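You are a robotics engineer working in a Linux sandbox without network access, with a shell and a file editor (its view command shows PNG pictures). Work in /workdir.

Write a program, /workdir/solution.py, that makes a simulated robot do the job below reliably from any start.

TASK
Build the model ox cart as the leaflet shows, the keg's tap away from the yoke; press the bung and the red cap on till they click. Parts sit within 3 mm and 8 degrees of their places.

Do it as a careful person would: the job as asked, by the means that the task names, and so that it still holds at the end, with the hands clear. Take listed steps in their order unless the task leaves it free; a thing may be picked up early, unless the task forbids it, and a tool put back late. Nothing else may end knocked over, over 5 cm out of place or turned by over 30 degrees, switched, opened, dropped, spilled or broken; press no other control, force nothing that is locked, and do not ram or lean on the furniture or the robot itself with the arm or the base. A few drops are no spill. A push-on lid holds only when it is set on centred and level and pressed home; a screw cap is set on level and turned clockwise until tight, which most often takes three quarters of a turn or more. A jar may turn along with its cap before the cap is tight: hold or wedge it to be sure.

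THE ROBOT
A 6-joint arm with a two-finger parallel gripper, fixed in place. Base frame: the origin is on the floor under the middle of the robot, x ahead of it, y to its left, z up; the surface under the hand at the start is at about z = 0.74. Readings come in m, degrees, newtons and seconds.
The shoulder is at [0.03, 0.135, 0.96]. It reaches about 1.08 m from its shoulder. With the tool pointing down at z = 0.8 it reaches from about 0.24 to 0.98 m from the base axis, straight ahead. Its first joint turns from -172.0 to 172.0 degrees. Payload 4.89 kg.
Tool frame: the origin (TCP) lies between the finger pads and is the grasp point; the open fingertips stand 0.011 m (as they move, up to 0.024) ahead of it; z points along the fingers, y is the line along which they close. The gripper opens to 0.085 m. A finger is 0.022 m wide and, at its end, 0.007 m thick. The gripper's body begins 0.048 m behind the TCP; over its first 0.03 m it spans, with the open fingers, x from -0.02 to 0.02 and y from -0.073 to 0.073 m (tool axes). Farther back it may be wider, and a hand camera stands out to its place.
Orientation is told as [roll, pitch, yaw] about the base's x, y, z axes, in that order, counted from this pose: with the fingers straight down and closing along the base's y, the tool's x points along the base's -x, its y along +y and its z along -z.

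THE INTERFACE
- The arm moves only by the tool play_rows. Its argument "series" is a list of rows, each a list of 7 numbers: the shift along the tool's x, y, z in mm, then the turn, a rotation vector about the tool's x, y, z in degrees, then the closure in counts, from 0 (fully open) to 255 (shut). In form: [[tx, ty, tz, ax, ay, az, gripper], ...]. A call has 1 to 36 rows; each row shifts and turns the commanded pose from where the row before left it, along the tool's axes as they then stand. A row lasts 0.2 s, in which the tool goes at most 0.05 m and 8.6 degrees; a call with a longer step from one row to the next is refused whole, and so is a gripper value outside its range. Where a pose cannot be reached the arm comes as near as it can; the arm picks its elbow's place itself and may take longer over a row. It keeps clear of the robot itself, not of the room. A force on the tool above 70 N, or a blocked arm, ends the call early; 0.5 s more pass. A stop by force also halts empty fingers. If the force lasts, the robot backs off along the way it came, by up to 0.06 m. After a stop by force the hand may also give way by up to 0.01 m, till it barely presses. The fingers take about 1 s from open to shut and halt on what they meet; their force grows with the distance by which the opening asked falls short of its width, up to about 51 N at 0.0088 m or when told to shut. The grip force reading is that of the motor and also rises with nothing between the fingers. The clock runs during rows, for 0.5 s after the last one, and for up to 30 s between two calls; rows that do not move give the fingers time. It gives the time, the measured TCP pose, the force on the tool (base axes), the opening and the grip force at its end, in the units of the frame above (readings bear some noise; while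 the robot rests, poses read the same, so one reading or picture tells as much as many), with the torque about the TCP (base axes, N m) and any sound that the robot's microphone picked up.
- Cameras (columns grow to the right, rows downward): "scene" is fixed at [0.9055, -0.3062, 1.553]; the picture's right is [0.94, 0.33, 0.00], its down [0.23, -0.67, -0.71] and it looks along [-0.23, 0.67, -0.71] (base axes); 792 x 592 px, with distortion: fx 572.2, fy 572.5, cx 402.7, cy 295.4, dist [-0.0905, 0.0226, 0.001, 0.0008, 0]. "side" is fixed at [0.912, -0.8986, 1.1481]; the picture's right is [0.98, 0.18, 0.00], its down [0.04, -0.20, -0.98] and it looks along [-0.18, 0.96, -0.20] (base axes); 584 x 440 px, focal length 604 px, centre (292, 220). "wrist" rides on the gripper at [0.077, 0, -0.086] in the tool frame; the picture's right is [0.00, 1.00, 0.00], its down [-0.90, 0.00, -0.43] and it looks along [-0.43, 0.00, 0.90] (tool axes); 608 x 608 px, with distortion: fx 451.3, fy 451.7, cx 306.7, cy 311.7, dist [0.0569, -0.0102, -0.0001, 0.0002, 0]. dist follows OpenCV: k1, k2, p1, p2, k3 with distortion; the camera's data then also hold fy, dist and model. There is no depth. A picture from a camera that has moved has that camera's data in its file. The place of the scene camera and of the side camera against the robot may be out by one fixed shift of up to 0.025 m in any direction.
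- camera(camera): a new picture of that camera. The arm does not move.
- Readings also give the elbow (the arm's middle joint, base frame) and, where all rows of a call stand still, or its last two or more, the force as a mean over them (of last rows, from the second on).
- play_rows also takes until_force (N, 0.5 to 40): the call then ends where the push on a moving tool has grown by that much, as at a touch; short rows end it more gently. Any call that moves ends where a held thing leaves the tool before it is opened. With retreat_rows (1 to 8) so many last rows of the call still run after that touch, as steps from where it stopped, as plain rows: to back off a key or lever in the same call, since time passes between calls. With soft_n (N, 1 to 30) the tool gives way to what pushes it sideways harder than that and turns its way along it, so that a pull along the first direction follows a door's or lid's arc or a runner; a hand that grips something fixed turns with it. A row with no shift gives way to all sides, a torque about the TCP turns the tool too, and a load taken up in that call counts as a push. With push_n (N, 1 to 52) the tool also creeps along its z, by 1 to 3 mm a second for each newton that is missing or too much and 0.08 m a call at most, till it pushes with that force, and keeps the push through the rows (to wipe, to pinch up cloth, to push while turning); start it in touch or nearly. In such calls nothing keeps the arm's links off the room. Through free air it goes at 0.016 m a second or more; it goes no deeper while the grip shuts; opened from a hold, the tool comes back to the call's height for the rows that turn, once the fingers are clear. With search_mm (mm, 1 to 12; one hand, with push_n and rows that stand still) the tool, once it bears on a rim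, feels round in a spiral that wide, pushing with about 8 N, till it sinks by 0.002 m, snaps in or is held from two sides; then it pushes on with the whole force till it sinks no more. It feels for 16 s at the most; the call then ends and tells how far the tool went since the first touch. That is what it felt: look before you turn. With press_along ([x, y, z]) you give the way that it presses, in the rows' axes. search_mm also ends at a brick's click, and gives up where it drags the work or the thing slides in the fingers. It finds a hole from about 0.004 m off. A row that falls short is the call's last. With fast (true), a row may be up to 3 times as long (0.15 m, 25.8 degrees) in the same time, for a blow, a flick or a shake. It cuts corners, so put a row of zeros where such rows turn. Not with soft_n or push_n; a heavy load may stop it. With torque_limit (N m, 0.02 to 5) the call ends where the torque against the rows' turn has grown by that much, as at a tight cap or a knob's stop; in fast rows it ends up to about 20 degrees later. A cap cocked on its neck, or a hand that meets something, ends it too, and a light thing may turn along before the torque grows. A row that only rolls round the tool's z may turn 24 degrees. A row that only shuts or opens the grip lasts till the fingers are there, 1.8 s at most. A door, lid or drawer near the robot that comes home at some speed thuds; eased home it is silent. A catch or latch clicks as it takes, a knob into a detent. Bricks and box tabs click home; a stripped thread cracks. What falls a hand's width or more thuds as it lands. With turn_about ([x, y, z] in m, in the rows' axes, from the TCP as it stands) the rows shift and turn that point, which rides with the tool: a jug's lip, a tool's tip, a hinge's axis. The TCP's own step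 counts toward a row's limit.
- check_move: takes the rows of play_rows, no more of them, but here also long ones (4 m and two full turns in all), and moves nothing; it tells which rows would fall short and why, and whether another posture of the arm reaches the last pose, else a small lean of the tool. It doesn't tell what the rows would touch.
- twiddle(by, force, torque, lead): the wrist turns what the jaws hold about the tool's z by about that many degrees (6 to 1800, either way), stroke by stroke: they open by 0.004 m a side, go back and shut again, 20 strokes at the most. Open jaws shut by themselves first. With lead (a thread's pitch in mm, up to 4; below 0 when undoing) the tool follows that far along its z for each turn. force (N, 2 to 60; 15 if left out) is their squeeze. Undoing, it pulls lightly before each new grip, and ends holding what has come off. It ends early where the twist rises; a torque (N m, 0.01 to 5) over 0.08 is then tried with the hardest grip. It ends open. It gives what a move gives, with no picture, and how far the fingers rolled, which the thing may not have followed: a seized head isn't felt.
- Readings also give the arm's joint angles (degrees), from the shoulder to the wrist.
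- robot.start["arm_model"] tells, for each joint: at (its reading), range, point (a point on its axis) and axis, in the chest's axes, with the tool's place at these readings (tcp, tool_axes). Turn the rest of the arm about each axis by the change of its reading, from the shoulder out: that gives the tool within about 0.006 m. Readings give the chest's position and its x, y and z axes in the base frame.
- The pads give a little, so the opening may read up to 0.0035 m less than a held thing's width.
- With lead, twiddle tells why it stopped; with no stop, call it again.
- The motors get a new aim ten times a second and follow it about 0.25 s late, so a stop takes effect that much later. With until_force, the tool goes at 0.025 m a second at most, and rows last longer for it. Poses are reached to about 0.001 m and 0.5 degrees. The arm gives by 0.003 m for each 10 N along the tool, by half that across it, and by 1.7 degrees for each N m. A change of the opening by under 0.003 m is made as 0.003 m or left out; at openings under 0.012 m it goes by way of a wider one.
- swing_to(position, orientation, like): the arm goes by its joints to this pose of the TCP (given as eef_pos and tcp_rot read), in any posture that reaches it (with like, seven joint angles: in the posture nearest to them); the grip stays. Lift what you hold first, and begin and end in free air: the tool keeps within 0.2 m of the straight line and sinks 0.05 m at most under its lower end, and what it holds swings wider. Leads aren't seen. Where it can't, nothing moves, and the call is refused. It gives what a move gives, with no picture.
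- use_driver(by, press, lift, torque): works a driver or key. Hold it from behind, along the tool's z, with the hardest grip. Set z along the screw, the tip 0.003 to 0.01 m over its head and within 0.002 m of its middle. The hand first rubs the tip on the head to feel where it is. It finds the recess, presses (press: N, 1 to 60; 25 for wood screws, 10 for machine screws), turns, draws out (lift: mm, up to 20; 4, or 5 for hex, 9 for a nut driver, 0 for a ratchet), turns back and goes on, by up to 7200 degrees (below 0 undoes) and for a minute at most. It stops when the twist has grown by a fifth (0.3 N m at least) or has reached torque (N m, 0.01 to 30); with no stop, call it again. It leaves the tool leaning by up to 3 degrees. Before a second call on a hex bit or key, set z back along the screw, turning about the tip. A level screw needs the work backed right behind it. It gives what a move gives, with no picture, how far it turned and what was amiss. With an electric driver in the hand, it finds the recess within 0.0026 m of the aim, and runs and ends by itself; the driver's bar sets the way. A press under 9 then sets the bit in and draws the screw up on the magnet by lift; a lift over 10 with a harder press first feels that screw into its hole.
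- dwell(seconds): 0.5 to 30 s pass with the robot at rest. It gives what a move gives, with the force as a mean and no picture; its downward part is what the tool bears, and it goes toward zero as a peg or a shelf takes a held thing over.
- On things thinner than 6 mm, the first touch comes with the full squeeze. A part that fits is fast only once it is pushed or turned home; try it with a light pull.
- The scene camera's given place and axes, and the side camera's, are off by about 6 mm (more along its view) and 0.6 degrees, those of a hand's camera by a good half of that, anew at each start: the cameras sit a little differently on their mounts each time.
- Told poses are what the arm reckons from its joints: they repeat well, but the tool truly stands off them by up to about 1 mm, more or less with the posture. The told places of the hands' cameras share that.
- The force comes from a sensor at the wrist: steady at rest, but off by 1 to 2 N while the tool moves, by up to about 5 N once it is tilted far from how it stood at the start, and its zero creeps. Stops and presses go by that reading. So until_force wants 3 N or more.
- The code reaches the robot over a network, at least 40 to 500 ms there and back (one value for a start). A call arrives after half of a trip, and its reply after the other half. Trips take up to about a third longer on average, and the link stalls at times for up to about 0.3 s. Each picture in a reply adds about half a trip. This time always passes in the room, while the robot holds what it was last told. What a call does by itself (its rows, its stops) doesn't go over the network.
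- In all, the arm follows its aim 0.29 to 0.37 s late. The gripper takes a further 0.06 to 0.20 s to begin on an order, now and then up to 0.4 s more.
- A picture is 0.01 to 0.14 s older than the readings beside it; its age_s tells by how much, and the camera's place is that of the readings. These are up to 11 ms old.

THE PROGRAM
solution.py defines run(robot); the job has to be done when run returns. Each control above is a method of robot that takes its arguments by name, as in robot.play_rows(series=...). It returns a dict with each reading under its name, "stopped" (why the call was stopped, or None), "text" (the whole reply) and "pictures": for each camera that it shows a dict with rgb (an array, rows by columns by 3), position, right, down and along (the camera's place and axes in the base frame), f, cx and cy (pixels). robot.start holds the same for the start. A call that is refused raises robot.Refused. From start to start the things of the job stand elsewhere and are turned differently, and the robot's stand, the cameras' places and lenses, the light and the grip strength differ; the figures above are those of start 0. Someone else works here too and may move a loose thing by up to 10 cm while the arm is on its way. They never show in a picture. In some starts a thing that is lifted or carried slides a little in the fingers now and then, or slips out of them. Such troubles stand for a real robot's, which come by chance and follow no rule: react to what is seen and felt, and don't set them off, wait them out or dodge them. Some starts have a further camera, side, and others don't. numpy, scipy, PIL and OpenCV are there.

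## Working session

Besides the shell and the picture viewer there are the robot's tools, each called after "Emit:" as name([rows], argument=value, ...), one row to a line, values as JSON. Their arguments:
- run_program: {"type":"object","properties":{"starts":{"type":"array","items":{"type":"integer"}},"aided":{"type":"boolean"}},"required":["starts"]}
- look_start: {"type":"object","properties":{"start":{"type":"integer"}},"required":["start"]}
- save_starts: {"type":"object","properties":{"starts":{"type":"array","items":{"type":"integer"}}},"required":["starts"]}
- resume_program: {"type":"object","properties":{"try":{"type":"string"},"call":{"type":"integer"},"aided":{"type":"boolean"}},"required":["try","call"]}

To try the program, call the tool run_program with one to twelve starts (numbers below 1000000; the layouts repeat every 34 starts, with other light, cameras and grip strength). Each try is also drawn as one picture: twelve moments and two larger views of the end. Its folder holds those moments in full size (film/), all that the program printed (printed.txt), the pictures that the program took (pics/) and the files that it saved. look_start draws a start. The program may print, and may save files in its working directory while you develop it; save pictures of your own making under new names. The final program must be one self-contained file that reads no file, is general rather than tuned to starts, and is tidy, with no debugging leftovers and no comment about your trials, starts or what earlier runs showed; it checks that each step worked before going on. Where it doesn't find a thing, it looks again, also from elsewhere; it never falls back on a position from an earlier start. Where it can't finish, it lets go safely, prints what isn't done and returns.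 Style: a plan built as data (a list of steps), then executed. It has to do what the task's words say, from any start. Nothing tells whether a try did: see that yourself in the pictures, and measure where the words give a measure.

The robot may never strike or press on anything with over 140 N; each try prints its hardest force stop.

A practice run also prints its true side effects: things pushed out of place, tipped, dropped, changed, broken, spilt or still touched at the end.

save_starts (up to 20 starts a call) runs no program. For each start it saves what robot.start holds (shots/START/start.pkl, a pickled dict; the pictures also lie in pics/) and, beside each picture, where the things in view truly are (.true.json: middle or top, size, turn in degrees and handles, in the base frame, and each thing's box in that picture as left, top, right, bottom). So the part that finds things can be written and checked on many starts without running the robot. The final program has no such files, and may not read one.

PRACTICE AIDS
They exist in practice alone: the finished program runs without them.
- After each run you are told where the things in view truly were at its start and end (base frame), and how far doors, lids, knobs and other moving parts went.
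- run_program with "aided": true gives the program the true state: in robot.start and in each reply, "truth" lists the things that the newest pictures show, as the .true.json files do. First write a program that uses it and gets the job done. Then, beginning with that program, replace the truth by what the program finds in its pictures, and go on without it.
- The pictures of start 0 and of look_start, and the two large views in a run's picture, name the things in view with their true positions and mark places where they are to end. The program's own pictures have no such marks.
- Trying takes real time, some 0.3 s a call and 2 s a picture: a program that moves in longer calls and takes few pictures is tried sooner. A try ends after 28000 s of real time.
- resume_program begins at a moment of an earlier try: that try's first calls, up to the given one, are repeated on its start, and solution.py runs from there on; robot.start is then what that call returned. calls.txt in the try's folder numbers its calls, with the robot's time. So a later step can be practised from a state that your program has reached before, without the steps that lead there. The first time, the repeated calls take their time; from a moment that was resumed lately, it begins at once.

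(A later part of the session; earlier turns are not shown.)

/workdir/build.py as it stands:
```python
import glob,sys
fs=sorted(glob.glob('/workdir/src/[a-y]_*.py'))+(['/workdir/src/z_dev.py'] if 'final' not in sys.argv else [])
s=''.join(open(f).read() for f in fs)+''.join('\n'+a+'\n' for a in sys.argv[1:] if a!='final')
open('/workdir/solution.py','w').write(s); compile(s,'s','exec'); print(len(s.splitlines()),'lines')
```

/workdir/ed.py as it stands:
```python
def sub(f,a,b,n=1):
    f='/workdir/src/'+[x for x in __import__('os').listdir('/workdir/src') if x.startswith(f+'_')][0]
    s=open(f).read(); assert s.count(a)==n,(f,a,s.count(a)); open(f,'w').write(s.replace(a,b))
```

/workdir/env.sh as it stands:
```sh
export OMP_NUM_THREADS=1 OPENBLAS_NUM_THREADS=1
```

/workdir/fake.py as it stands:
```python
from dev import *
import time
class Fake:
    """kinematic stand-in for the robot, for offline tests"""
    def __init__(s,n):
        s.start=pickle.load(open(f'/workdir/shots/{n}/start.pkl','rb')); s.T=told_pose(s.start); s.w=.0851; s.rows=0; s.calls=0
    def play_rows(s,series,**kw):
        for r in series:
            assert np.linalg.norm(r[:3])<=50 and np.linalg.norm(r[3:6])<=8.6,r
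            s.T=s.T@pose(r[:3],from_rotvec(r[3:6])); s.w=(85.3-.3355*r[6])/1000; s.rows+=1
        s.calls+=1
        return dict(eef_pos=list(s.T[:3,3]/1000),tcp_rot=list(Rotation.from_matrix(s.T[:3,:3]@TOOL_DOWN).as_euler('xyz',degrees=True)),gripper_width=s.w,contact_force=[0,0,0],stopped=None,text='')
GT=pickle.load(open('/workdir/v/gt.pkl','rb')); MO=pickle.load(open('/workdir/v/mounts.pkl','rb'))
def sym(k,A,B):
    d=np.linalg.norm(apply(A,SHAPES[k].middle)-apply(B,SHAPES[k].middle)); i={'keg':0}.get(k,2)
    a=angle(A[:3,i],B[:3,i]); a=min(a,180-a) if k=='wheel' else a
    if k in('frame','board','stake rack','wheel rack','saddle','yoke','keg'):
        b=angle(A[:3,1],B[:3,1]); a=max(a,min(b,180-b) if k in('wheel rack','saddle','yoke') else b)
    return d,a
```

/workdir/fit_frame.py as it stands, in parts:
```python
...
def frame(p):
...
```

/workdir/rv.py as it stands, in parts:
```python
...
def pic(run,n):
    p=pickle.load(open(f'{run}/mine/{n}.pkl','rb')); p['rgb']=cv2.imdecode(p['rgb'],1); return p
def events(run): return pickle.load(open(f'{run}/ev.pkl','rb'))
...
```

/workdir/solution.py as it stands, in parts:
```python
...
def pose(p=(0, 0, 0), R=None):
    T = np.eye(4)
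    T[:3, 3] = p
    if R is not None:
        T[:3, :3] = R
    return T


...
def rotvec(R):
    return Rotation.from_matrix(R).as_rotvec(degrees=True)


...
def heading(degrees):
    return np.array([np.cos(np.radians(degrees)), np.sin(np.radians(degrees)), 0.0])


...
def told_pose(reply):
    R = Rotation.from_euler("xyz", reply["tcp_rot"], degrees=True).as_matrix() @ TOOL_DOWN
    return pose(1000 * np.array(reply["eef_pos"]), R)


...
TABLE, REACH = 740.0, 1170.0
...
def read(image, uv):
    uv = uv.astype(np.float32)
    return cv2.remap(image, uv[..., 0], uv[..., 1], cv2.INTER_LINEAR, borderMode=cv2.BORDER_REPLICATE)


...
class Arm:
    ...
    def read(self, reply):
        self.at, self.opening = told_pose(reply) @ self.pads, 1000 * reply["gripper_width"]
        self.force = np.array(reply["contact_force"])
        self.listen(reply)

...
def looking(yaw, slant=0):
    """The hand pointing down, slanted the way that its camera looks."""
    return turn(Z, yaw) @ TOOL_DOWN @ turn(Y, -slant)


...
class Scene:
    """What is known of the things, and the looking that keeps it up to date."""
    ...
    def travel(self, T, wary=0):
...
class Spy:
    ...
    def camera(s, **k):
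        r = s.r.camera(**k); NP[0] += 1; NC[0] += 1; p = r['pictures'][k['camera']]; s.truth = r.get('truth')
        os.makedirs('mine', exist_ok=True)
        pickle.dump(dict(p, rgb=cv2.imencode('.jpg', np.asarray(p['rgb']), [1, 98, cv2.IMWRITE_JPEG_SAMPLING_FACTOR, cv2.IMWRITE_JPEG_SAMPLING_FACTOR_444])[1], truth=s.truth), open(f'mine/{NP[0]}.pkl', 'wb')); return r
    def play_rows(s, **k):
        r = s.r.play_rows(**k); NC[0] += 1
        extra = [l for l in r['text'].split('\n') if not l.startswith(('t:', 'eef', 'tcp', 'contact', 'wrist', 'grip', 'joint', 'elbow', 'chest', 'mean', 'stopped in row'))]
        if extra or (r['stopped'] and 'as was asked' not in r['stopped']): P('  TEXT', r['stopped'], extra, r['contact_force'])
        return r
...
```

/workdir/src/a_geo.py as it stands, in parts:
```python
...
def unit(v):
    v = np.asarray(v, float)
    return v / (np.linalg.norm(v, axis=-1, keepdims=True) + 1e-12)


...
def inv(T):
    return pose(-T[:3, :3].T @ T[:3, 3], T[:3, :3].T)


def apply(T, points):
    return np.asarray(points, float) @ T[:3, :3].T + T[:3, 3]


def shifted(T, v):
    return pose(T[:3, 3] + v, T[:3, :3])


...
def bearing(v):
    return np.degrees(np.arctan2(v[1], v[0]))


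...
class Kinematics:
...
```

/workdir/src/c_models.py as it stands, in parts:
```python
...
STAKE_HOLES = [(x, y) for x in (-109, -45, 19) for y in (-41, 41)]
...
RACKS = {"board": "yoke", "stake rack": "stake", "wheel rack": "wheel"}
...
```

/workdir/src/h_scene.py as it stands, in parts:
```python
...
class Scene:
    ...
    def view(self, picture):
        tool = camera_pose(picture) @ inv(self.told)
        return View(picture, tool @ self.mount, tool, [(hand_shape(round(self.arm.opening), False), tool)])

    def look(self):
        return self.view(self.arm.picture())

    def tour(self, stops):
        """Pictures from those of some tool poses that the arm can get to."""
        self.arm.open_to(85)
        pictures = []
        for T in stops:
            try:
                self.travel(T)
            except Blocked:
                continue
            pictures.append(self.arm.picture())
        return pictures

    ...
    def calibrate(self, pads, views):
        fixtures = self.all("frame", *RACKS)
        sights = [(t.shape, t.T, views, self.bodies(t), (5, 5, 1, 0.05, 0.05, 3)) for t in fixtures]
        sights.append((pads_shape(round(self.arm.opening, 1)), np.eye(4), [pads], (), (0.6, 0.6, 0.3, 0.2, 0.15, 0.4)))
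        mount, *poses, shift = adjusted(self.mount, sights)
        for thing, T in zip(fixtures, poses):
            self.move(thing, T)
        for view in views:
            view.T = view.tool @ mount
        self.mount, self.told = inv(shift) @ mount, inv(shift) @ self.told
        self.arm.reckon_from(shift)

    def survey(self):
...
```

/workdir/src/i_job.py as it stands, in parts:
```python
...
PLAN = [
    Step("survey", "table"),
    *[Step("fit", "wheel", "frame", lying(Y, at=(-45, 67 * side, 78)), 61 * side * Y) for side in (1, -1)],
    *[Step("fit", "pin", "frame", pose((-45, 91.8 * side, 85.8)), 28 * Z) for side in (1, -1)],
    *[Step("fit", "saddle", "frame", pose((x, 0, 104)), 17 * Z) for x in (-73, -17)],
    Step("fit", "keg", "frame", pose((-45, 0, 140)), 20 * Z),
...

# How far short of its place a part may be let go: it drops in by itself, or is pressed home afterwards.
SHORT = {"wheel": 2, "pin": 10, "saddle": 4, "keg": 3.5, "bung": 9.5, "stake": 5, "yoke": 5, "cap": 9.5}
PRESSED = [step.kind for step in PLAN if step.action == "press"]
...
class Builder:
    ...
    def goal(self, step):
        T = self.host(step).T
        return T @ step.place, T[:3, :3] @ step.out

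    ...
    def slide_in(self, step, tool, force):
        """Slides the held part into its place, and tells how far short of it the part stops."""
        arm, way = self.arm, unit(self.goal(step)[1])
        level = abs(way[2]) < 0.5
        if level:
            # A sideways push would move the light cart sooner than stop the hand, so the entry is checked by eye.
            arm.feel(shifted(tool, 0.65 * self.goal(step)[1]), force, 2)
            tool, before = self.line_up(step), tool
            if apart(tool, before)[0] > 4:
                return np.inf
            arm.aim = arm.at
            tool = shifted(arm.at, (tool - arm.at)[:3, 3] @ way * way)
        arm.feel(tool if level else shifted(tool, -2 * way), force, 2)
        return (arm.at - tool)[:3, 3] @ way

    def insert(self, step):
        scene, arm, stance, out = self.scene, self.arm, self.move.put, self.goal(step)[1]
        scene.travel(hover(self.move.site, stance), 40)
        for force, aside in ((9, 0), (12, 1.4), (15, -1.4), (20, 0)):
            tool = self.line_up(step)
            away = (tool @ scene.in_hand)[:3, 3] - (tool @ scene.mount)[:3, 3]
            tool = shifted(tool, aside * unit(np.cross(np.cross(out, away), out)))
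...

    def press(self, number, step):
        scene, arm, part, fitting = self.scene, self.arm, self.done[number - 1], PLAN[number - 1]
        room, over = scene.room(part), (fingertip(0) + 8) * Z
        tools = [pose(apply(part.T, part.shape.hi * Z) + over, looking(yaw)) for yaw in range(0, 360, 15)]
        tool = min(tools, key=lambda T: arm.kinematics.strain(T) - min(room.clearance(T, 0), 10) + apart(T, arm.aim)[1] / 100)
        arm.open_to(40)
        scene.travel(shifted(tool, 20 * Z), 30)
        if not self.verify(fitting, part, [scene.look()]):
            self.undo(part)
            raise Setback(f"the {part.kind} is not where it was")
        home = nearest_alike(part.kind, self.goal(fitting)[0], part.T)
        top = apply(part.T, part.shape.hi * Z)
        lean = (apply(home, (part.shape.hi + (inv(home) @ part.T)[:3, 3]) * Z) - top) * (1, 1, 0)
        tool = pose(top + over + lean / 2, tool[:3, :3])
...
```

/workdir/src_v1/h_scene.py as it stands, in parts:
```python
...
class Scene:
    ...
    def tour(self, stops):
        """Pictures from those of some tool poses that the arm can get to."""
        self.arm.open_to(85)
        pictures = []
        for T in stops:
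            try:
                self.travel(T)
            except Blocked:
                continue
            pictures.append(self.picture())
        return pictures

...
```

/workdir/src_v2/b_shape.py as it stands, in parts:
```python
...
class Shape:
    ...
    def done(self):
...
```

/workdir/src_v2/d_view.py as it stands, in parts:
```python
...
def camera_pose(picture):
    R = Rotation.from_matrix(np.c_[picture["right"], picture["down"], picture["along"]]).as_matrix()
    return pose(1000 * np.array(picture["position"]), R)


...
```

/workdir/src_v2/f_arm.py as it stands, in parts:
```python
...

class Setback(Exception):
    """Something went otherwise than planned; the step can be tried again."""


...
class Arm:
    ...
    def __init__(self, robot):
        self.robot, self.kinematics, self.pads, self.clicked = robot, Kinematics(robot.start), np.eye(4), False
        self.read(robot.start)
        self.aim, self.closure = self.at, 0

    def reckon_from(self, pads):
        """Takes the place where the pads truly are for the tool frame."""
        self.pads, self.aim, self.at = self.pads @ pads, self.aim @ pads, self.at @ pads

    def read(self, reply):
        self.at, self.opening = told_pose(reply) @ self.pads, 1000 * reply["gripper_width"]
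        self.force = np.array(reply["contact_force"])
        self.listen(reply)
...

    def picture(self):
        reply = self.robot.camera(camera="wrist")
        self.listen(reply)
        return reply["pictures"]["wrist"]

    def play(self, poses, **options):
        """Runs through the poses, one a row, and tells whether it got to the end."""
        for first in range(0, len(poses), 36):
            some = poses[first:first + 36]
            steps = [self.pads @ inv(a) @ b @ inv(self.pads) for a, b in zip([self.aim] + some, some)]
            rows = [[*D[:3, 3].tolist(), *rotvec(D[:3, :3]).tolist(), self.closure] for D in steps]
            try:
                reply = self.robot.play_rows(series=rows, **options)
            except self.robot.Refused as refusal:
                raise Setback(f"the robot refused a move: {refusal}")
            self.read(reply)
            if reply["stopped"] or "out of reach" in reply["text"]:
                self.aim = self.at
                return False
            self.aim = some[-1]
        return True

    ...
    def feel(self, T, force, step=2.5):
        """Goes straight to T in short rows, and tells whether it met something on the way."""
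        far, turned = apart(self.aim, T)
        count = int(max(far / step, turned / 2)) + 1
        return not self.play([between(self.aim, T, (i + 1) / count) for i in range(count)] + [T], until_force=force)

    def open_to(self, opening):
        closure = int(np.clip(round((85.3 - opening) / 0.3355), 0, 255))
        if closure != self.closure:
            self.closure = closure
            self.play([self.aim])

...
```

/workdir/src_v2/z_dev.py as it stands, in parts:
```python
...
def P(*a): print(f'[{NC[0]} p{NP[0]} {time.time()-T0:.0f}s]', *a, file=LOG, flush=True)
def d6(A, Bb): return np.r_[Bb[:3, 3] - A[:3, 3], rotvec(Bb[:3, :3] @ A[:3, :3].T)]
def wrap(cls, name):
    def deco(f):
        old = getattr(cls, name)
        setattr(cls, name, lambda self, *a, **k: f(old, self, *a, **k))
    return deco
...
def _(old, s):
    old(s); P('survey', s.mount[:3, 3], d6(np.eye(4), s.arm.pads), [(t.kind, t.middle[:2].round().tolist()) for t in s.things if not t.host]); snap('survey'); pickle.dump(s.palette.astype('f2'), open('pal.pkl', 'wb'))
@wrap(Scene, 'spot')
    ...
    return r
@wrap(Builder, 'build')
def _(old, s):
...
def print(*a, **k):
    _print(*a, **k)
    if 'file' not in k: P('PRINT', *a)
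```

```bash
cd /workdir && . ./env.sh && python - <<'E'
from rv import *
for run in sorted(glob.glob('runs/013_*')):
  E=events(run); out=[]
  for i,e in enumerate(E):
    if e['tag']=='refit' and E[i-1]['tag']=='sight' and e['things'][e['held']][0]=='stake':
        p=pic(run,e['pic']); tool=camera_pose(p)@inv(e['told'])
        F=[T for k,T,h in E[i-1]['things'] if k=='frame'][0]
        h=min([apply(F,(x,y,104)) for x,y in STAKE_HOLES],key=lambda h:np.linalg.norm(h-tool[:3,3]))
        if tool[2,2]<-0.99: out.append((round(bearing(tool[:3,0])),*(tool[:2,3]-h[:2]).round(1).tolist()))
  print(run[5:],out)
E
grep -h survey runs/013_*/log.txt | cut -c1-110; grep -n "def camera_pose" -A6 src/d_view.py
```

```text
013_start0 []
013_start1 [(-136, -1.0, 0.0), (-136, -0.1, 0.2), (-136, -1.4, -0.1), (-46, -1.4, -0.1), (-46, -1.3, -0.5), (-121, -0.9, 0.3), (-121, -1.7, -0.0)]
013_start16 [(159, 0.9, 0.6), (158, 0.3, 0.4), (-126, -0.3, 0.5), (-126, -0.6, 0.0), (159, 1.4, 0.3), (159, 0.7, 0.6)]
013_start17 [(-29, -1.2, 2.4), (-28, -0.8, 1.8), (-28, -1.0, 2.4), (-28, -1.2, 2.0), (-28, 0.4, 1.1), (2, -1.8, 2.4), (2, -1.9, 2.7), (2, -2.6, 2.9), (2, -0.0, 1.7), (46, -2.7, 1.0), (-133, 0.6, 0.7), (-133, -0.1, 0.6), (-14, -1.5, 2.2), (-28, -0.4, 2.7), (-28, -1.2, 2.5), (-28, -1.8, 2.4)]
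013_start2 [(134, 0.1, 0.4), (134, 0.1, 0.2), (-136, -0.9, 0.9), (-136, -0.5, 0.4), (149, 2.0, 0.6), (149, -0.3, -0.4)]
013_start21 [(152, -0.4, -0.4), (-133, 0.2, 1.2)]
013_start24 [(131, 1.0, 0.9), (145, 0.6, 1.1), (-140, 0.2, -0.3), (130, 1.2, 1.0)]
013_start29 []
013_start3 [(91, -1.2, 0.2), (61, -1.2, 0.6), (136, -1.3, -0.8), (136, -0.4, -0.4), (91, -0.9, -0.8)]
013_start9 [(148, -0.0, -0.0), (163, 0.3, 0.1), (-137, 0.5, -1.0), (-137, 0.7, -1.1), (148, 0.4, 0.3), (148, 0.8, -0.4)]
[36 p17 268s] survey [ 76.72   2.39 -80.57] [-0.53  0.61 -0.23 -0.    0.01  0.05] [('frame', [686.0, 432.0]), 
[36 p17 252s] survey [ 80.51   0.3  -81.19] [ 0.8  -0.14  0.13  0.03 -0.02 -0.02] [('frame', [503.0, 378.0]), 
[36 p17 228s] survey [ 75.92   1.24 -83.07] [ 0.27 -1.15  0.29  0.04 -0.02  0.07] [('frame', [563.0, 383.0]), 
[36 p17 259s] survey [ 77.24   4.58 -79.72] [ 0.48  0.95  0.54 -0.15  0.04  0.1 ] [('frame', [566.0, 511.0]), 
[36 p17 248s] survey [ 76.93  -0.56 -86.75] [ 0.51 -0.67 -0.26  0.07 -0.03 -0.07] [('frame', [516.0, 514.0]), 
[36 p17 250s] survey [ 78.33  -2.89 -81.55] [ 1.26 -0.1   0.26  0.04 -0.01 -0.01] [('frame', [662.0, 481.0]), 
[36 p17 268s] survey [ 75.99  -3.8  -86.35] [-0.14 -0.48  0.07  0.03 -0.07  0.15] [('frame', [668.0, 429.0]), 
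[36 p17 268s] survey [ 77.04   3.02 -89.82] [-0.79  0.72 -0.45 -0.03 -0.04 -0.02] [('frame', [563.0, 381.0]), 
[36 p17 250s] survey [ 74.3   -1.27 -81.05] [0.54 0.6  0.23 0.03 0.   0.03] [('frame', [485.0, 555.0]), ('boar
[36 p17 247s] survey [ 69.58  -2.39 -78.57] [-0.32  0.09  0.26 -0.03  0.01  0.01] [('frame', [487.0, 462.0]), 
8:def camera_pose(picture):
9-    R = Rotation.from_matrix(np.c_[picture["right"], picture["down"], picture["along"]]).as_matrix()
10-    return pose(1000 * np.array(picture["position"]), R)
11-
12-
13-class View:
14-    """A picture freed of distortion, where it was taken from, and the shapes that ride with the camera and block it."""
```

```bash
cd /workdir && . ./env.sh && cat > exp3.py <<'E'

def run(robot):
    sc = Scene(robot); rec = [(told_pose(robot.start), camera_pose(robot.start["pictures"]["wrist"]))]
    for r, b, yaw, sl, h in [(500, 30, 0, 0, 320), (500, 30, 0, 0, 330), (600, 45, 90, 0, 330), (600, 45, 160, 0, 330), (600, 10, -90, 0, 330), (600, 10, -150, 0, 330), (700, 60, 0, 35, 330),
                       (700, 60, 90, 30, 330), (700, 20, -90, 30, 330), (900, 20, 0, 0, 320), (500, 80, 0, 0, 320), (500, 30, 0, 0, 320)]:
        try: sc.travel(pose(r * heading(b) + (TABLE + h) * Z, looking(b + yaw, sl)))
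        except Setback: continue
        a = sc.arm.at; rep = robot.camera(camera="wrist")
        rec.append((told_pose(rep), camera_pose(rep["pictures"]["wrist"])))
        if len(rec) == 2: print(sorted(rep))
    A = np.concatenate([np.c_[np.eye(3), T[:3, :3]] for T, C in rec]); y = np.concatenate([C[:3, 3] - T[:3, 3] for T, C in rec])
    x = np.linalg.lstsq(A, y, rcond=None)[0]
    np.set_printoptions(precision=2, suppress=True, linewidth=200)
    print('e,m', x, 'res', np.abs(y - A @ x).reshape(-1, 3).max(1))
    M = (inv(rec[0][0]) @ rec[0][1])[:3, :3]
    print('rot', np.array([rotvec(C[:3, :3] @ M.T @ T[:3, :3].T) for T, C in rec]).T)
E
cat src/[a-y]_*.py exp3.py > solution.py
```

```text
(no output)
```

Emit:
run_program(starts=[17,1,29], aided=true)

```text
start 17: the program crashed; ended at 4 s after 2 calls; force stops 0; side effects: none; picture: runs/014_start17/film.png
truly, at the start (base frame, m): cart frame middle [0.566, 0.51, 0.803], turned 137.0 degrees; cart wheel middle [0.243, 0.511, 0.805], turned -45.0 degrees; linchpin middle [0.426, 0.421, 0.746], turned -88.0 degrees; cart wheel middle [0.297, 0.564, 0.805], turned -45.0 degrees; linchpin middle [0.422, 0.783, 0.746], turned -114.0 degrees; stake middle [0.294, 0.83, 0.799], turned -59.0 degrees; stake middle [0.319, 0.787, 0.799], turned -59.0 degrees; stake middle [0.345, 0.745, 0.799], turned -59.0 degrees; stake middle [0.251, 0.805, 0.799], turned -59.0 degrees; stake middle [0.276, 0.762, 0.799], turned -59.0 degrees; stake middle [0.302, 0.719, 0.799], turned -59.0 degrees; keg saddle middle [0.877, 0.346, 0.756], turned -31.0 degrees; keg saddle middle [0.779, 0.428, 0.756], turned 54.0 degrees; little keg middle [0.762, 0.341, 0.787], turned -45.0 degrees; yoke middle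 [0.831, 0.202, 0.788], turned -45.0 degrees; bung middle [0.693, 0.153, 0.749], turned -103.0 degrees
truly, at the end (base frame, m): cart frame middle [0.566, 0.51, 0.803], turned 137.0 degrees; cart wheel middle [0.243, 0.511, 0.805], turned -45.0 degrees; linchpin middle [0.426, 0.421, 0.746], turned -88.0 degrees; cart wheel middle [0.297, 0.564, 0.805], turned -45.0 degrees; stake middle [0.294, 0.83, 0.799], turned -59.0 degrees; stake middle [0.319, 0.787, 0.799], turned -59.0 degrees; stake middle [0.345, 0.745, 0.799], turned -59.0 degrees; stake middle [0.251, 0.805, 0.799], turned -59.0 degrees; stake middle [0.276, 0.762, 0.799], turned -59.0 degrees; stake middle [0.302, 0.719, 0.799], turned -59.0 degrees; keg saddle middle [0.877, 0.346, 0.756], turned -31.0 degrees; keg saddle middle [0.779, 0.428, 0.756], turned 54.0 degrees; little keg middle [0.762, 0.341, 0.787], turned -45.0 degrees; yoke middle [0.831, 0.202, 0.788], turned -45.0 degrees; bung middle [0.693, 0.153, 0.749], turned -103.0 degrees; yoke cap middle [0.631, 0.187, 0.75], turned 42.0 degrees
Traceback (most recent call last):
  File "solution.py", line 1989, in run
    rec.append((told_pose(rep), camera_pose(rep["pictures"]["wrist"])))
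                ~~~~~~~~~^^^^^
  File "solution.py", line 150, in told_pose
    R = Rotation.from_euler("xyz", reply["tcp_rot"], degrees=True).as_matrix() @ TOOL_DOWN
                                   ~~~~~^^^^^^^^^^^
KeyError: 'tcp_rot'

start 1: the program crashed; ended at 2 s after 2 calls; force stops 0; side effects: none; picture: runs/014_start1/film.png
truly, at the start (base frame, m): cart frame middle [0.504, 0.378, 0.803], turned 44.0 degrees; cart wheel middle [0.262, 0.492, 0.805], turned -63.0 degrees; linchpin middle [0.184, 0.772, 0.746], turned -164.0 degrees; cart wheel middle [0.33, 0.526, 0.805], turned -63.0 degrees; linchpin middle [0.184, 0.685, 0.746], turned 114.0 degrees; stake middle [0.376, 0.716, 0.799], turned -14.0 degrees; stake middle [0.424, 0.703, 0.799], turned -14.0 degrees; stake middle [0.473, 0.691, 0.799], turned -14.0 degrees; stake middle [0.364, 0.667, 0.799], turned -14.0 degrees; stake middle [0.412, 0.655, 0.799], turned -14.0 degrees; stake middle [0.461, 0.643, 0.799], turned -14.0 degrees; keg saddle middle [0.611, 0.549, 0.756], turned 76.0 degrees; keg saddle middle [0.535, 0.178, 0.756], turned -150.0 degrees; little keg middle [0.762, 0.27, 0.787], turned -45.0 degrees; yoke middle [0.831, 0.131, 0.788], turned -45.0 degrees; bung middle [0.807, 0.037, 0.749], turned 115.0 degrees
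truly, at the end (base frame, m): cart frame middle [0.504, 0.378, 0.803], turned 44.0 degrees; cart wheel middle [0.262, 0.492, 0.805], turned -63.0 degrees; linchpin middle [0.184, 0.772, 0.746], turned -164.0 degrees; cart wheel middle [0.33, 0.526, 0.805], turned -63.0 degrees; linchpin middle [0.184, 0.685, 0.746], turned 114.0 degrees; stake middle [0.376, 0.716, 0.799], turned -14.0 degrees; stake middle [0.424, 0.703, 0.799], turned -14.0 degrees; stake middle [0.473, 0.691, 0.799], turned -14.0 degrees; stake middle [0.364, 0.667, 0.799], turned -14.0 degrees; stake middle [0.412, 0.655, 0.799], turned -14.0 degrees; stake middle [0.461, 0.643, 0.799], turned -14.0 degrees; keg saddle middle [0.611, 0.549, 0.756], turned 76.0 degrees; keg saddle middle [0.535, 0.178, 0.756], turned -150.0 degrees; little keg middle [0.762, 0.27, 0.787], turned -45.0 degrees; yoke middle [0.831, 0.131, 0.788], turned -45.0 degrees; bung middle [0.807, 0.037, 0.749], turned 115.0 degrees
Traceback (most recent call last):
  File "solution.py", line 1989, in run
    rec.append((told_pose(rep), camera_pose(rep["pictures"]["wrist"])))
                ~~~~~~~~~^^^^^
  File "solution.py", line 150, in told_pose
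    R = Rotation.from_euler("xyz", reply["tcp_rot"], degrees=True).as_matrix() @ TOOL_DOWN
                                   ~~~~~^^^^^^^^^^^
KeyError: 'tcp_rot'

start 29: the program crashed; ended at 3 s after 2 calls; force stops 0; side effects: none; picture: runs/014_start29/film.png
truly, at the start (base frame, m): cart frame middle [0.562, 0.379, 0.803], turned -45.0 degrees; cart wheel middle [0.282, 0.466, 0.805], turned -36.0 degrees; linchpin middle [0.245, 0.408, 0.746], turned 79.0 degrees; cart wheel middle [0.326, 0.528, 0.805], turned -36.0 degrees; linchpin middle [0.413, 0.307, 0.746], turned 152.0 degrees; stake middle [0.464, 0.783, 0.799], turned -71.0 degrees; stake middle [0.48, 0.735, 0.799], turned -71.0 degrees; stake middle [0.496, 0.688, 0.799], turned -71.0 degrees; stake middle [0.417, 0.767, 0.799], turned -71.0 degrees; stake middle [0.433, 0.719, 0.799], turned -71.0 degrees; stake middle [0.449, 0.672, 0.799], turned -71.0 degrees; keg saddle middle [0.676, 0.521, 0.756], turned 78.0 degrees; keg saddle middle [0.541, 0.122, 0.756], turned -110.0 degrees; little keg middle [0.75, 0.067, 0.784], turned -134.0 degrees; yoke middle [0.866, 0.096, 0.788], turned -45.0 degrees; bung middle [0.739, 0.294, 0.749], turned -177.0 degrees
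truly, at the end (base frame, m): cart frame middle [0.562, 0.379, 0.803], turned -45.0 degrees; cart wheel middle [0.282, 0.466, 0.805], turned -36.0 degrees; linchpin middle [0.245, 0.408, 0.746], turned 79.0 degrees; cart wheel middle [0.326, 0.528, 0.805], turned -36.0 degrees; linchpin middle [0.413, 0.307, 0.746], turned 152.0 degrees; stake middle [0.464, 0.783, 0.799], turned -71.0 degrees; stake middle [0.48, 0.735, 0.799], turned -71.0 degrees; stake middle [0.496, 0.688, 0.799], turned -71.0 degrees; stake middle [0.417, 0.767, 0.799], turned -71.0 degrees; stake middle [0.433, 0.719, 0.799], turned -71.0 degrees; stake middle [0.449, 0.672, 0.799], turned -71.0 degrees; keg saddle middle [0.676, 0.521, 0.756], turned 78.0 degrees; keg saddle middle [0.541, 0.122, 0.756], turned -110.0 degrees; little keg middle [0.75, 0.067, 0.784], turned -134.0 degrees; yoke middle [0.866, 0.096, 0.788], turned -45.0 degrees; bung middle [0.739, 0.294, 0.749], turned -177.0 degrees
Traceback (most recent call last):
  File "solution.py", line 1989, in run
    rec.append((told_pose(rep), camera_pose(rep["pictures"]["wrist"])))
                ~~~~~~~~~^^^^^
  File "solution.py", line 150, in told_pose
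    R = Rotation.from_euler("xyz", reply["tcp_rot"], degrees=True).as_matrix() @ TOOL_DOWN
                                   ~~~~~^^^^^^^^^^^
KeyError: 'tcp_rot'
```

```bash
cd /workdir && . ./env.sh && python - <<'E'
s=open('exp3.py').read()
s=s.replace('rec.append((told_pose(rep), camera_pose(rep["pictures"]["wrist"])))','rec.append((a, camera_pose(rep["pictures"]["wrist"]))); r2 = robot.play_rows(series=[[0]*7]*2); dd.append(np.r_[told_pose(r2)[:3,3]-a[:3,3], (camera_pose(robot.camera(camera="wrist")["pictures"]["wrist"])-rec[-1][1])[:3,3]])').replace('sc = Scene(robot);','sc = Scene(robot); dd = [];').replace('print(sorted(rep))','print(sorted(rep), list(r2["pictures"]))')
s+="    print('later', np.abs(dd).max(0))\n"
open('exp3.py','w').write(s)
E
cat src/[a-y]_*.py exp3.py > solution.py
```

```text
(no output)
```

Emit:
run_program(starts=[17,1], aided=true)

```text
start 17: the program ran to its end; ended at 82 s after 51 calls; force stops 0; side effects: none; picture: runs/015_start17/film.png
truly, at the start (base frame, m): cart frame middle [0.566, 0.51, 0.803], turned 137.0 degrees; cart wheel middle [0.243, 0.511, 0.805], turned -45.0 degrees; linchpin middle [0.426, 0.421, 0.746], turned -88.0 degrees; cart wheel middle [0.297, 0.564, 0.805], turned -45.0 degrees; linchpin middle [0.422, 0.783, 0.746], turned -114.0 degrees; stake middle [0.294, 0.83, 0.799], turned -59.0 degrees; stake middle [0.319, 0.787, 0.799], turned -59.0 degrees; stake middle [0.345, 0.745, 0.799], turned -59.0 degrees; stake middle [0.251, 0.805, 0.799], turned -59.0 degrees; stake middle [0.276, 0.762, 0.799], turned -59.0 degrees; stake middle [0.302, 0.719, 0.799], turned -59.0 degrees; keg saddle middle [0.877, 0.346, 0.756], turned -31.0 degrees; keg saddle middle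 [0.779, 0.428, 0.756], turned 54.0 degrees; little keg middle [0.762, 0.341, 0.787], turned -45.0 degrees; yoke middle [0.831, 0.202, 0.788], turned -45.0 degrees; bung middle [0.693, 0.153, 0.749], turned -103.0 degrees
truly, at the end (base frame, m): cart frame middle [0.566, 0.51, 0.803], turned 137.0 degrees; cart wheel middle [0.243, 0.511, 0.805], turned -45.0 degrees; linchpin middle [0.426, 0.421, 0.746], turned -88.0 degrees; cart wheel middle [0.297, 0.564, 0.805], turned -45.0 degrees; stake middle [0.294, 0.83, 0.799], turned -59.0 degrees; stake middle [0.319, 0.787, 0.799], turned -59.0 degrees; stake middle [0.345, 0.745, 0.799], turned -59.0 degrees; stake middle [0.251, 0.805, 0.799], turned -59.0 degrees; stake middle [0.276, 0.762, 0.799], turned -59.0 degrees; stake middle [0.302, 0.719, 0.799], turned -59.0 degrees; keg saddle middle [0.877, 0.346, 0.756], turned -31.0 degrees; keg saddle middle [0.779, 0.428, 0.756], turned 54.0 degrees; little keg middle [0.762, 0.341, 0.787], turned -45.0 degrees; yoke middle [0.831, 0.202, 0.788], turned -45.0 degrees; bung middle [0.693, 0.153, 0.749], turned -103.0 degrees; yoke cap middle [0.631, 0.187, 0.75], turned 42.0 degrees
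['pictures', 'stopped', 'taken', 'text', 'truth'] []
e,m [ -0.66   0.67  -0.31  76.81  -0.08 -85.92] res [0.31 0.08 0.08 0.05 0.18 0.14 0.08 0.22 0.21 0.2  0.22 0.26 0.12]
rot [[ 0.   -0.05 -0.05  0.17  0.1   0.07  0.13  0.01  0.13  0.04 -0.05  0.01  0.02]
 [-0.   -0.02 -0.02 -0.1   0.09  0.12  0.09  0.01 -0.04  0.16 -0.   -0.02 -0.06]
 [ 0.   -0.01 -0.03 -0.04 -0.02 -0.04  0.02 -0.02 -0.03 -0.07  0.02 -0.04 -0.01]]
later [0.1 0.1 0.1 0.1 0.1 0.1]

start 1: the program ran to its end; ended at 84 s after 51 calls; force stops 0; side effects: none; picture: runs/015_start1/film.png
truly, at the start (base frame, m): cart frame middle [0.504, 0.378, 0.803], turned 44.0 degrees; cart wheel middle [0.262, 0.492, 0.805], turned -63.0 degrees; linchpin middle [0.184, 0.772, 0.746], turned -164.0 degrees; cart wheel middle [0.33, 0.526, 0.805], turned -63.0 degrees; linchpin middle [0.184, 0.685, 0.746], turned 114.0 degrees; stake middle [0.376, 0.716, 0.799], turned -14.0 degrees; stake middle [0.424, 0.703, 0.799], turned -14.0 degrees; stake middle [0.473, 0.691, 0.799], turned -14.0 degrees; stake middle [0.364, 0.667, 0.799], turned -14.0 degrees; stake middle [0.412, 0.655, 0.799], turned -14.0 degrees; stake middle [0.461, 0.643, 0.799], turned -14.0 degrees; keg saddle middle [0.611, 0.549, 0.756], turned 76.0 degrees; keg saddle middle [0.535, 0.178, 0.756], turned -150.0 degrees; little keg middle [0.762, 0.27, 0.787], turned -45.0 degrees; yoke middle [0.831, 0.131, 0.788], turned -45.0 degrees; bung middle [0.807, 0.037, 0.749], turned 115.0 degrees
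truly, at the end (base frame, m): cart frame middle [0.504, 0.378, 0.803], turned 44.0 degrees; cart wheel middle [0.262, 0.492, 0.805], turned -63.0 degrees; linchpin middle [0.184, 0.772, 0.746], turned -164.0 degrees; cart wheel middle [0.33, 0.526, 0.805], turned -63.0 degrees; linchpin middle [0.184, 0.685, 0.746], turned 114.0 degrees; stake middle [0.376, 0.716, 0.799], turned -14.0 degrees; stake middle [0.424, 0.703, 0.799], turned -14.0 degrees; stake middle [0.473, 0.691, 0.799], turned -14.0 degrees; stake middle [0.364, 0.667, 0.799], turned -14.0 degrees; stake middle [0.412, 0.655, 0.799], turned -14.0 degrees; stake middle [0.461, 0.643, 0.799], turned -14.0 degrees; keg saddle middle [0.611, 0.549, 0.756], turned 76.0 degrees; keg saddle middle [0.535, 0.178, 0.756], turned -150.0 degrees; little keg middle [0.762, 0.27, 0.787], turned -45.0 degrees; yoke middle [0.831, 0.131, 0.788], turned -45.0 degrees; bung middle [0.807, 0.037, 0.749], turned 115.0 degrees
['pictures', 'stopped', 'taken', 'text', 'truth'] []
e,m [ -0.89  -0.31  -0.35  76.89  -0.02 -85.88] res [0.19 0.37 0.14 0.36 0.16 0.07 0.14 0.2  0.51 0.31 0.14 0.07 0.3 ]
rot [[ 0.    0.09 -0.03 -0.01 -0.03  0.02  0.03 -0.01 -0.06  0.01 -0.02 -0.01 -0.  ]
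 [ 0.    0.02  0.04 -0.05 -0.05  0.   -0.04 -0.02 -0.05 -0.04 -0.   -0.06  0.06]
 [ 0.   -0.02 -0.02 -0.1  -0.04 -0.06 -0.04 -0.04  0.02  0.04 -0.04  0.02 -0.04]]
later [0.3 0.2 0.1 0.2 0.1 0.1]
```

```bash
cd /workdir && . ./env.sh && cp -r src src_v3 && python - <<'E'
from ed import sub
sub('f','''        self.robot, self.kinematics, self.pads, self.clicked = robot, Kinematics(robot.start), np.eye(4), False
        self.read(robot.start)
        self.aim, self.closure = self.at, 0

    def reckon_from(self, pads):
        """Takes the place where the pads truly are for the tool frame."""
        self.pads, self.aim, self.at = self.pads @ pads, self.aim @ pads, self.at @ pads

    def read(self, reply):
        self.at, self.opening = told_pose(reply) @ self.pads, 1000 * reply["gripper_width"]
''','''        self.robot, self.kinematics, self.clicked = robot, Kinematics(robot.start), False
        self.shift, self.twist = np.zeros(3), np.eye(4)
        self.read(robot.start)
        self.aim, self.closure = self.at, 0

    def reckon_from(self, T):
        """Takes T for the pose in which the tool stands, and corrects the readings by as much from now on."""
        shift, twist = (T - self.at)[:3, 3], pose(R=self.at[:3, :3].T @ T[:3, :3])
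        self.shift, self.twist = self.shift + shift, self.twist @ twist
        self.at, self.aim = T, shifted(self.aim @ twist, shift)

    def read(self, reply):
        self.at, self.opening = shifted(told_pose(reply) @ self.twist, self.shift), 1000 * reply["gripper_width"]
''')
sub('f','''[self.pads @ inv(a) @ b @ inv(self.pads) for''','''[self.twist @ inv(a) @ b @ inv(self.twist) for''')
sub('f','''    def open_to(self, opening):''','''    def bear(self, force):
        """Shifts the aim by as much as the arm gives, so that the force on the tool comes to read as asked."""
        R = self.aim[:3, :3]
        self.play([shifted(self.aim, R @ (GIVE * (R.T @ (self.force - force))))] * 3)

    def open_to(self, opening):''')
sub('f','''class Setback(Exception):''','''GIVE = np.array([0.15, 0.15, 0.3])


class Setback(Exception):''')
sub('h','''    def look(self):
        return self.view(self.arm.picture())
''','''    def picture(self):
        """Takes a picture. The arm's readings are made to agree with its place, which is what things are measured from."""
        picture = self.arm.picture()
        self.arm.reckon_from(camera_pose(picture) @ inv(self.told))
        return picture

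    def look(self):
        return self.view(self.picture())
''')
sub('h','pictures.append(self.arm.picture())','pictures.append(self.picture())')
sub('h','''        self.arm.reckon_from(shift)
''','')
sub('i','''# How far short of its place a part may be let go: it drops in by itself, or is pressed home afterwards.
SHORT = {"wheel": 2, "pin": 10, "saddle": 4, "keg": 3.5, "bung": 9.5, "stake": 5, "yoke": 5, "cap": 9.5}''','''# How far short of its place a part may be let go: it drops in by itself, or is pressed home afterwards.
SHORT = {"wheel": 2, "pin": 10, "saddle": 4, "keg": 3.5, "bung": 3, "stake": 5, "yoke": 5, "cap": 3}''')
sub('i','''        arm, way = self.arm, unit(self.goal(step)[1])
        level = abs(way[2]) < 0.5''','''        arm, way, free = self.arm, unit(self.goal(step)[1]), self.arm.force
        level = abs(way[2]) < 0.5''')
sub('i','''        arm.feel(tool if level else shifted(tool, -2 * way), force, 2)
        return''','''        arm.feel(tool if level else shifted(tool, -2 * way), force, 2)
        if step.kind in PRESSED and step.host not in RACKS:
            # A catch springs back if it is let go half way, so it is pushed home while the fingers keep the part straight.
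            for push in (12, 20, 28, 36, 44, 52, 55, 55):
                if not arm.clicked and -1 < (arm.at - tool)[:3, 3] @ way < 9.5:
                    arm.bear(free + push * way)
            for push in (12, 1):
                arm.bear(free + push * way)
        return''')
sub('i','''    def press(self, number, step):
        scene, arm, part, fitting = self.scene, self.arm, self.done[number - 1], PLAN[number - 1]
''','''    def press(self, number, step):
        """Presses a part home with the fingertips, unless it has clicked as it was fitted."""
        scene, arm, part, fitting = self.scene, self.arm, self.done[number - 1], PLAN[number - 1]
        if arm.clicked:
            return part
''')
sub('z',"d6(np.eye(4), s.arm.pads), ","s.arm.shift, ")
sub('z','''@wrap(Builder, 'build')''','''@wrap(Arm, 'bear')
def _(old, s, f):
    a = s.at; old(s, f); P('  bear', f, d6(a, s.at), s.force)
@wrap(Arm, 'reckon_from')
def _(old, s, T):
    d = d6(s.at, T); old(s, T)
    if np.abs(d[:3]).max() > 1.0 or np.abs(d[3:]).max() > 0.3: P('  reckon', d)
@wrap(Builder, 'build')''')
E
grep -n "pads" src/[fghi]_*.py fake.py | head -20; python build.py 'PLAN[:] = [s for s in PLAN if s.kind not in ("wheel", "pin", "stake")]'
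```

```text
src/h_scene.py:36:def pads_view(pictures, mount, opening):
src/h_scene.py:37:    """The mean of some pictures, in which only the fingers stay sharp, with the camera placed to fit their pads."""
src/h_scene.py:39:    pads, here = pads_shape(opening), np.eye(4)
src/h_scene.py:41:    view.T = inv(shifts[Trace(pads, here, view).support(shifts).argmax()]) @ mount
src/h_scene.py:42:    view.T = inv(fit(pads, here, [view], stiffness((3, 3, 3, 0.5, 0.5, 0.5)), (), (4, 3, 2, 2), pivot=view.T[:3, 3])) @ view.T
src/h_scene.py:196:    def calibrate(self, pads, views):
src/h_scene.py:199:        sights.append((pads_shape(round(self.arm.opening, 1)), np.eye(4), [pads], (), (0.6, 0.6, 0.3, 0.2, 0.15, 0.4)))
src/h_scene.py:210:        pads = pads_view(pictures, self.told, round(self.arm.opening, 1))
src/h_scene.py:211:        self.mount, views = pads.T, []
src/h_scene.py:222:        self.calibrate(pads, views)
src/i_job.py:33:    """A part's pose in the hand once the pads have centred it and turned it square to them."""
2095 lines
```

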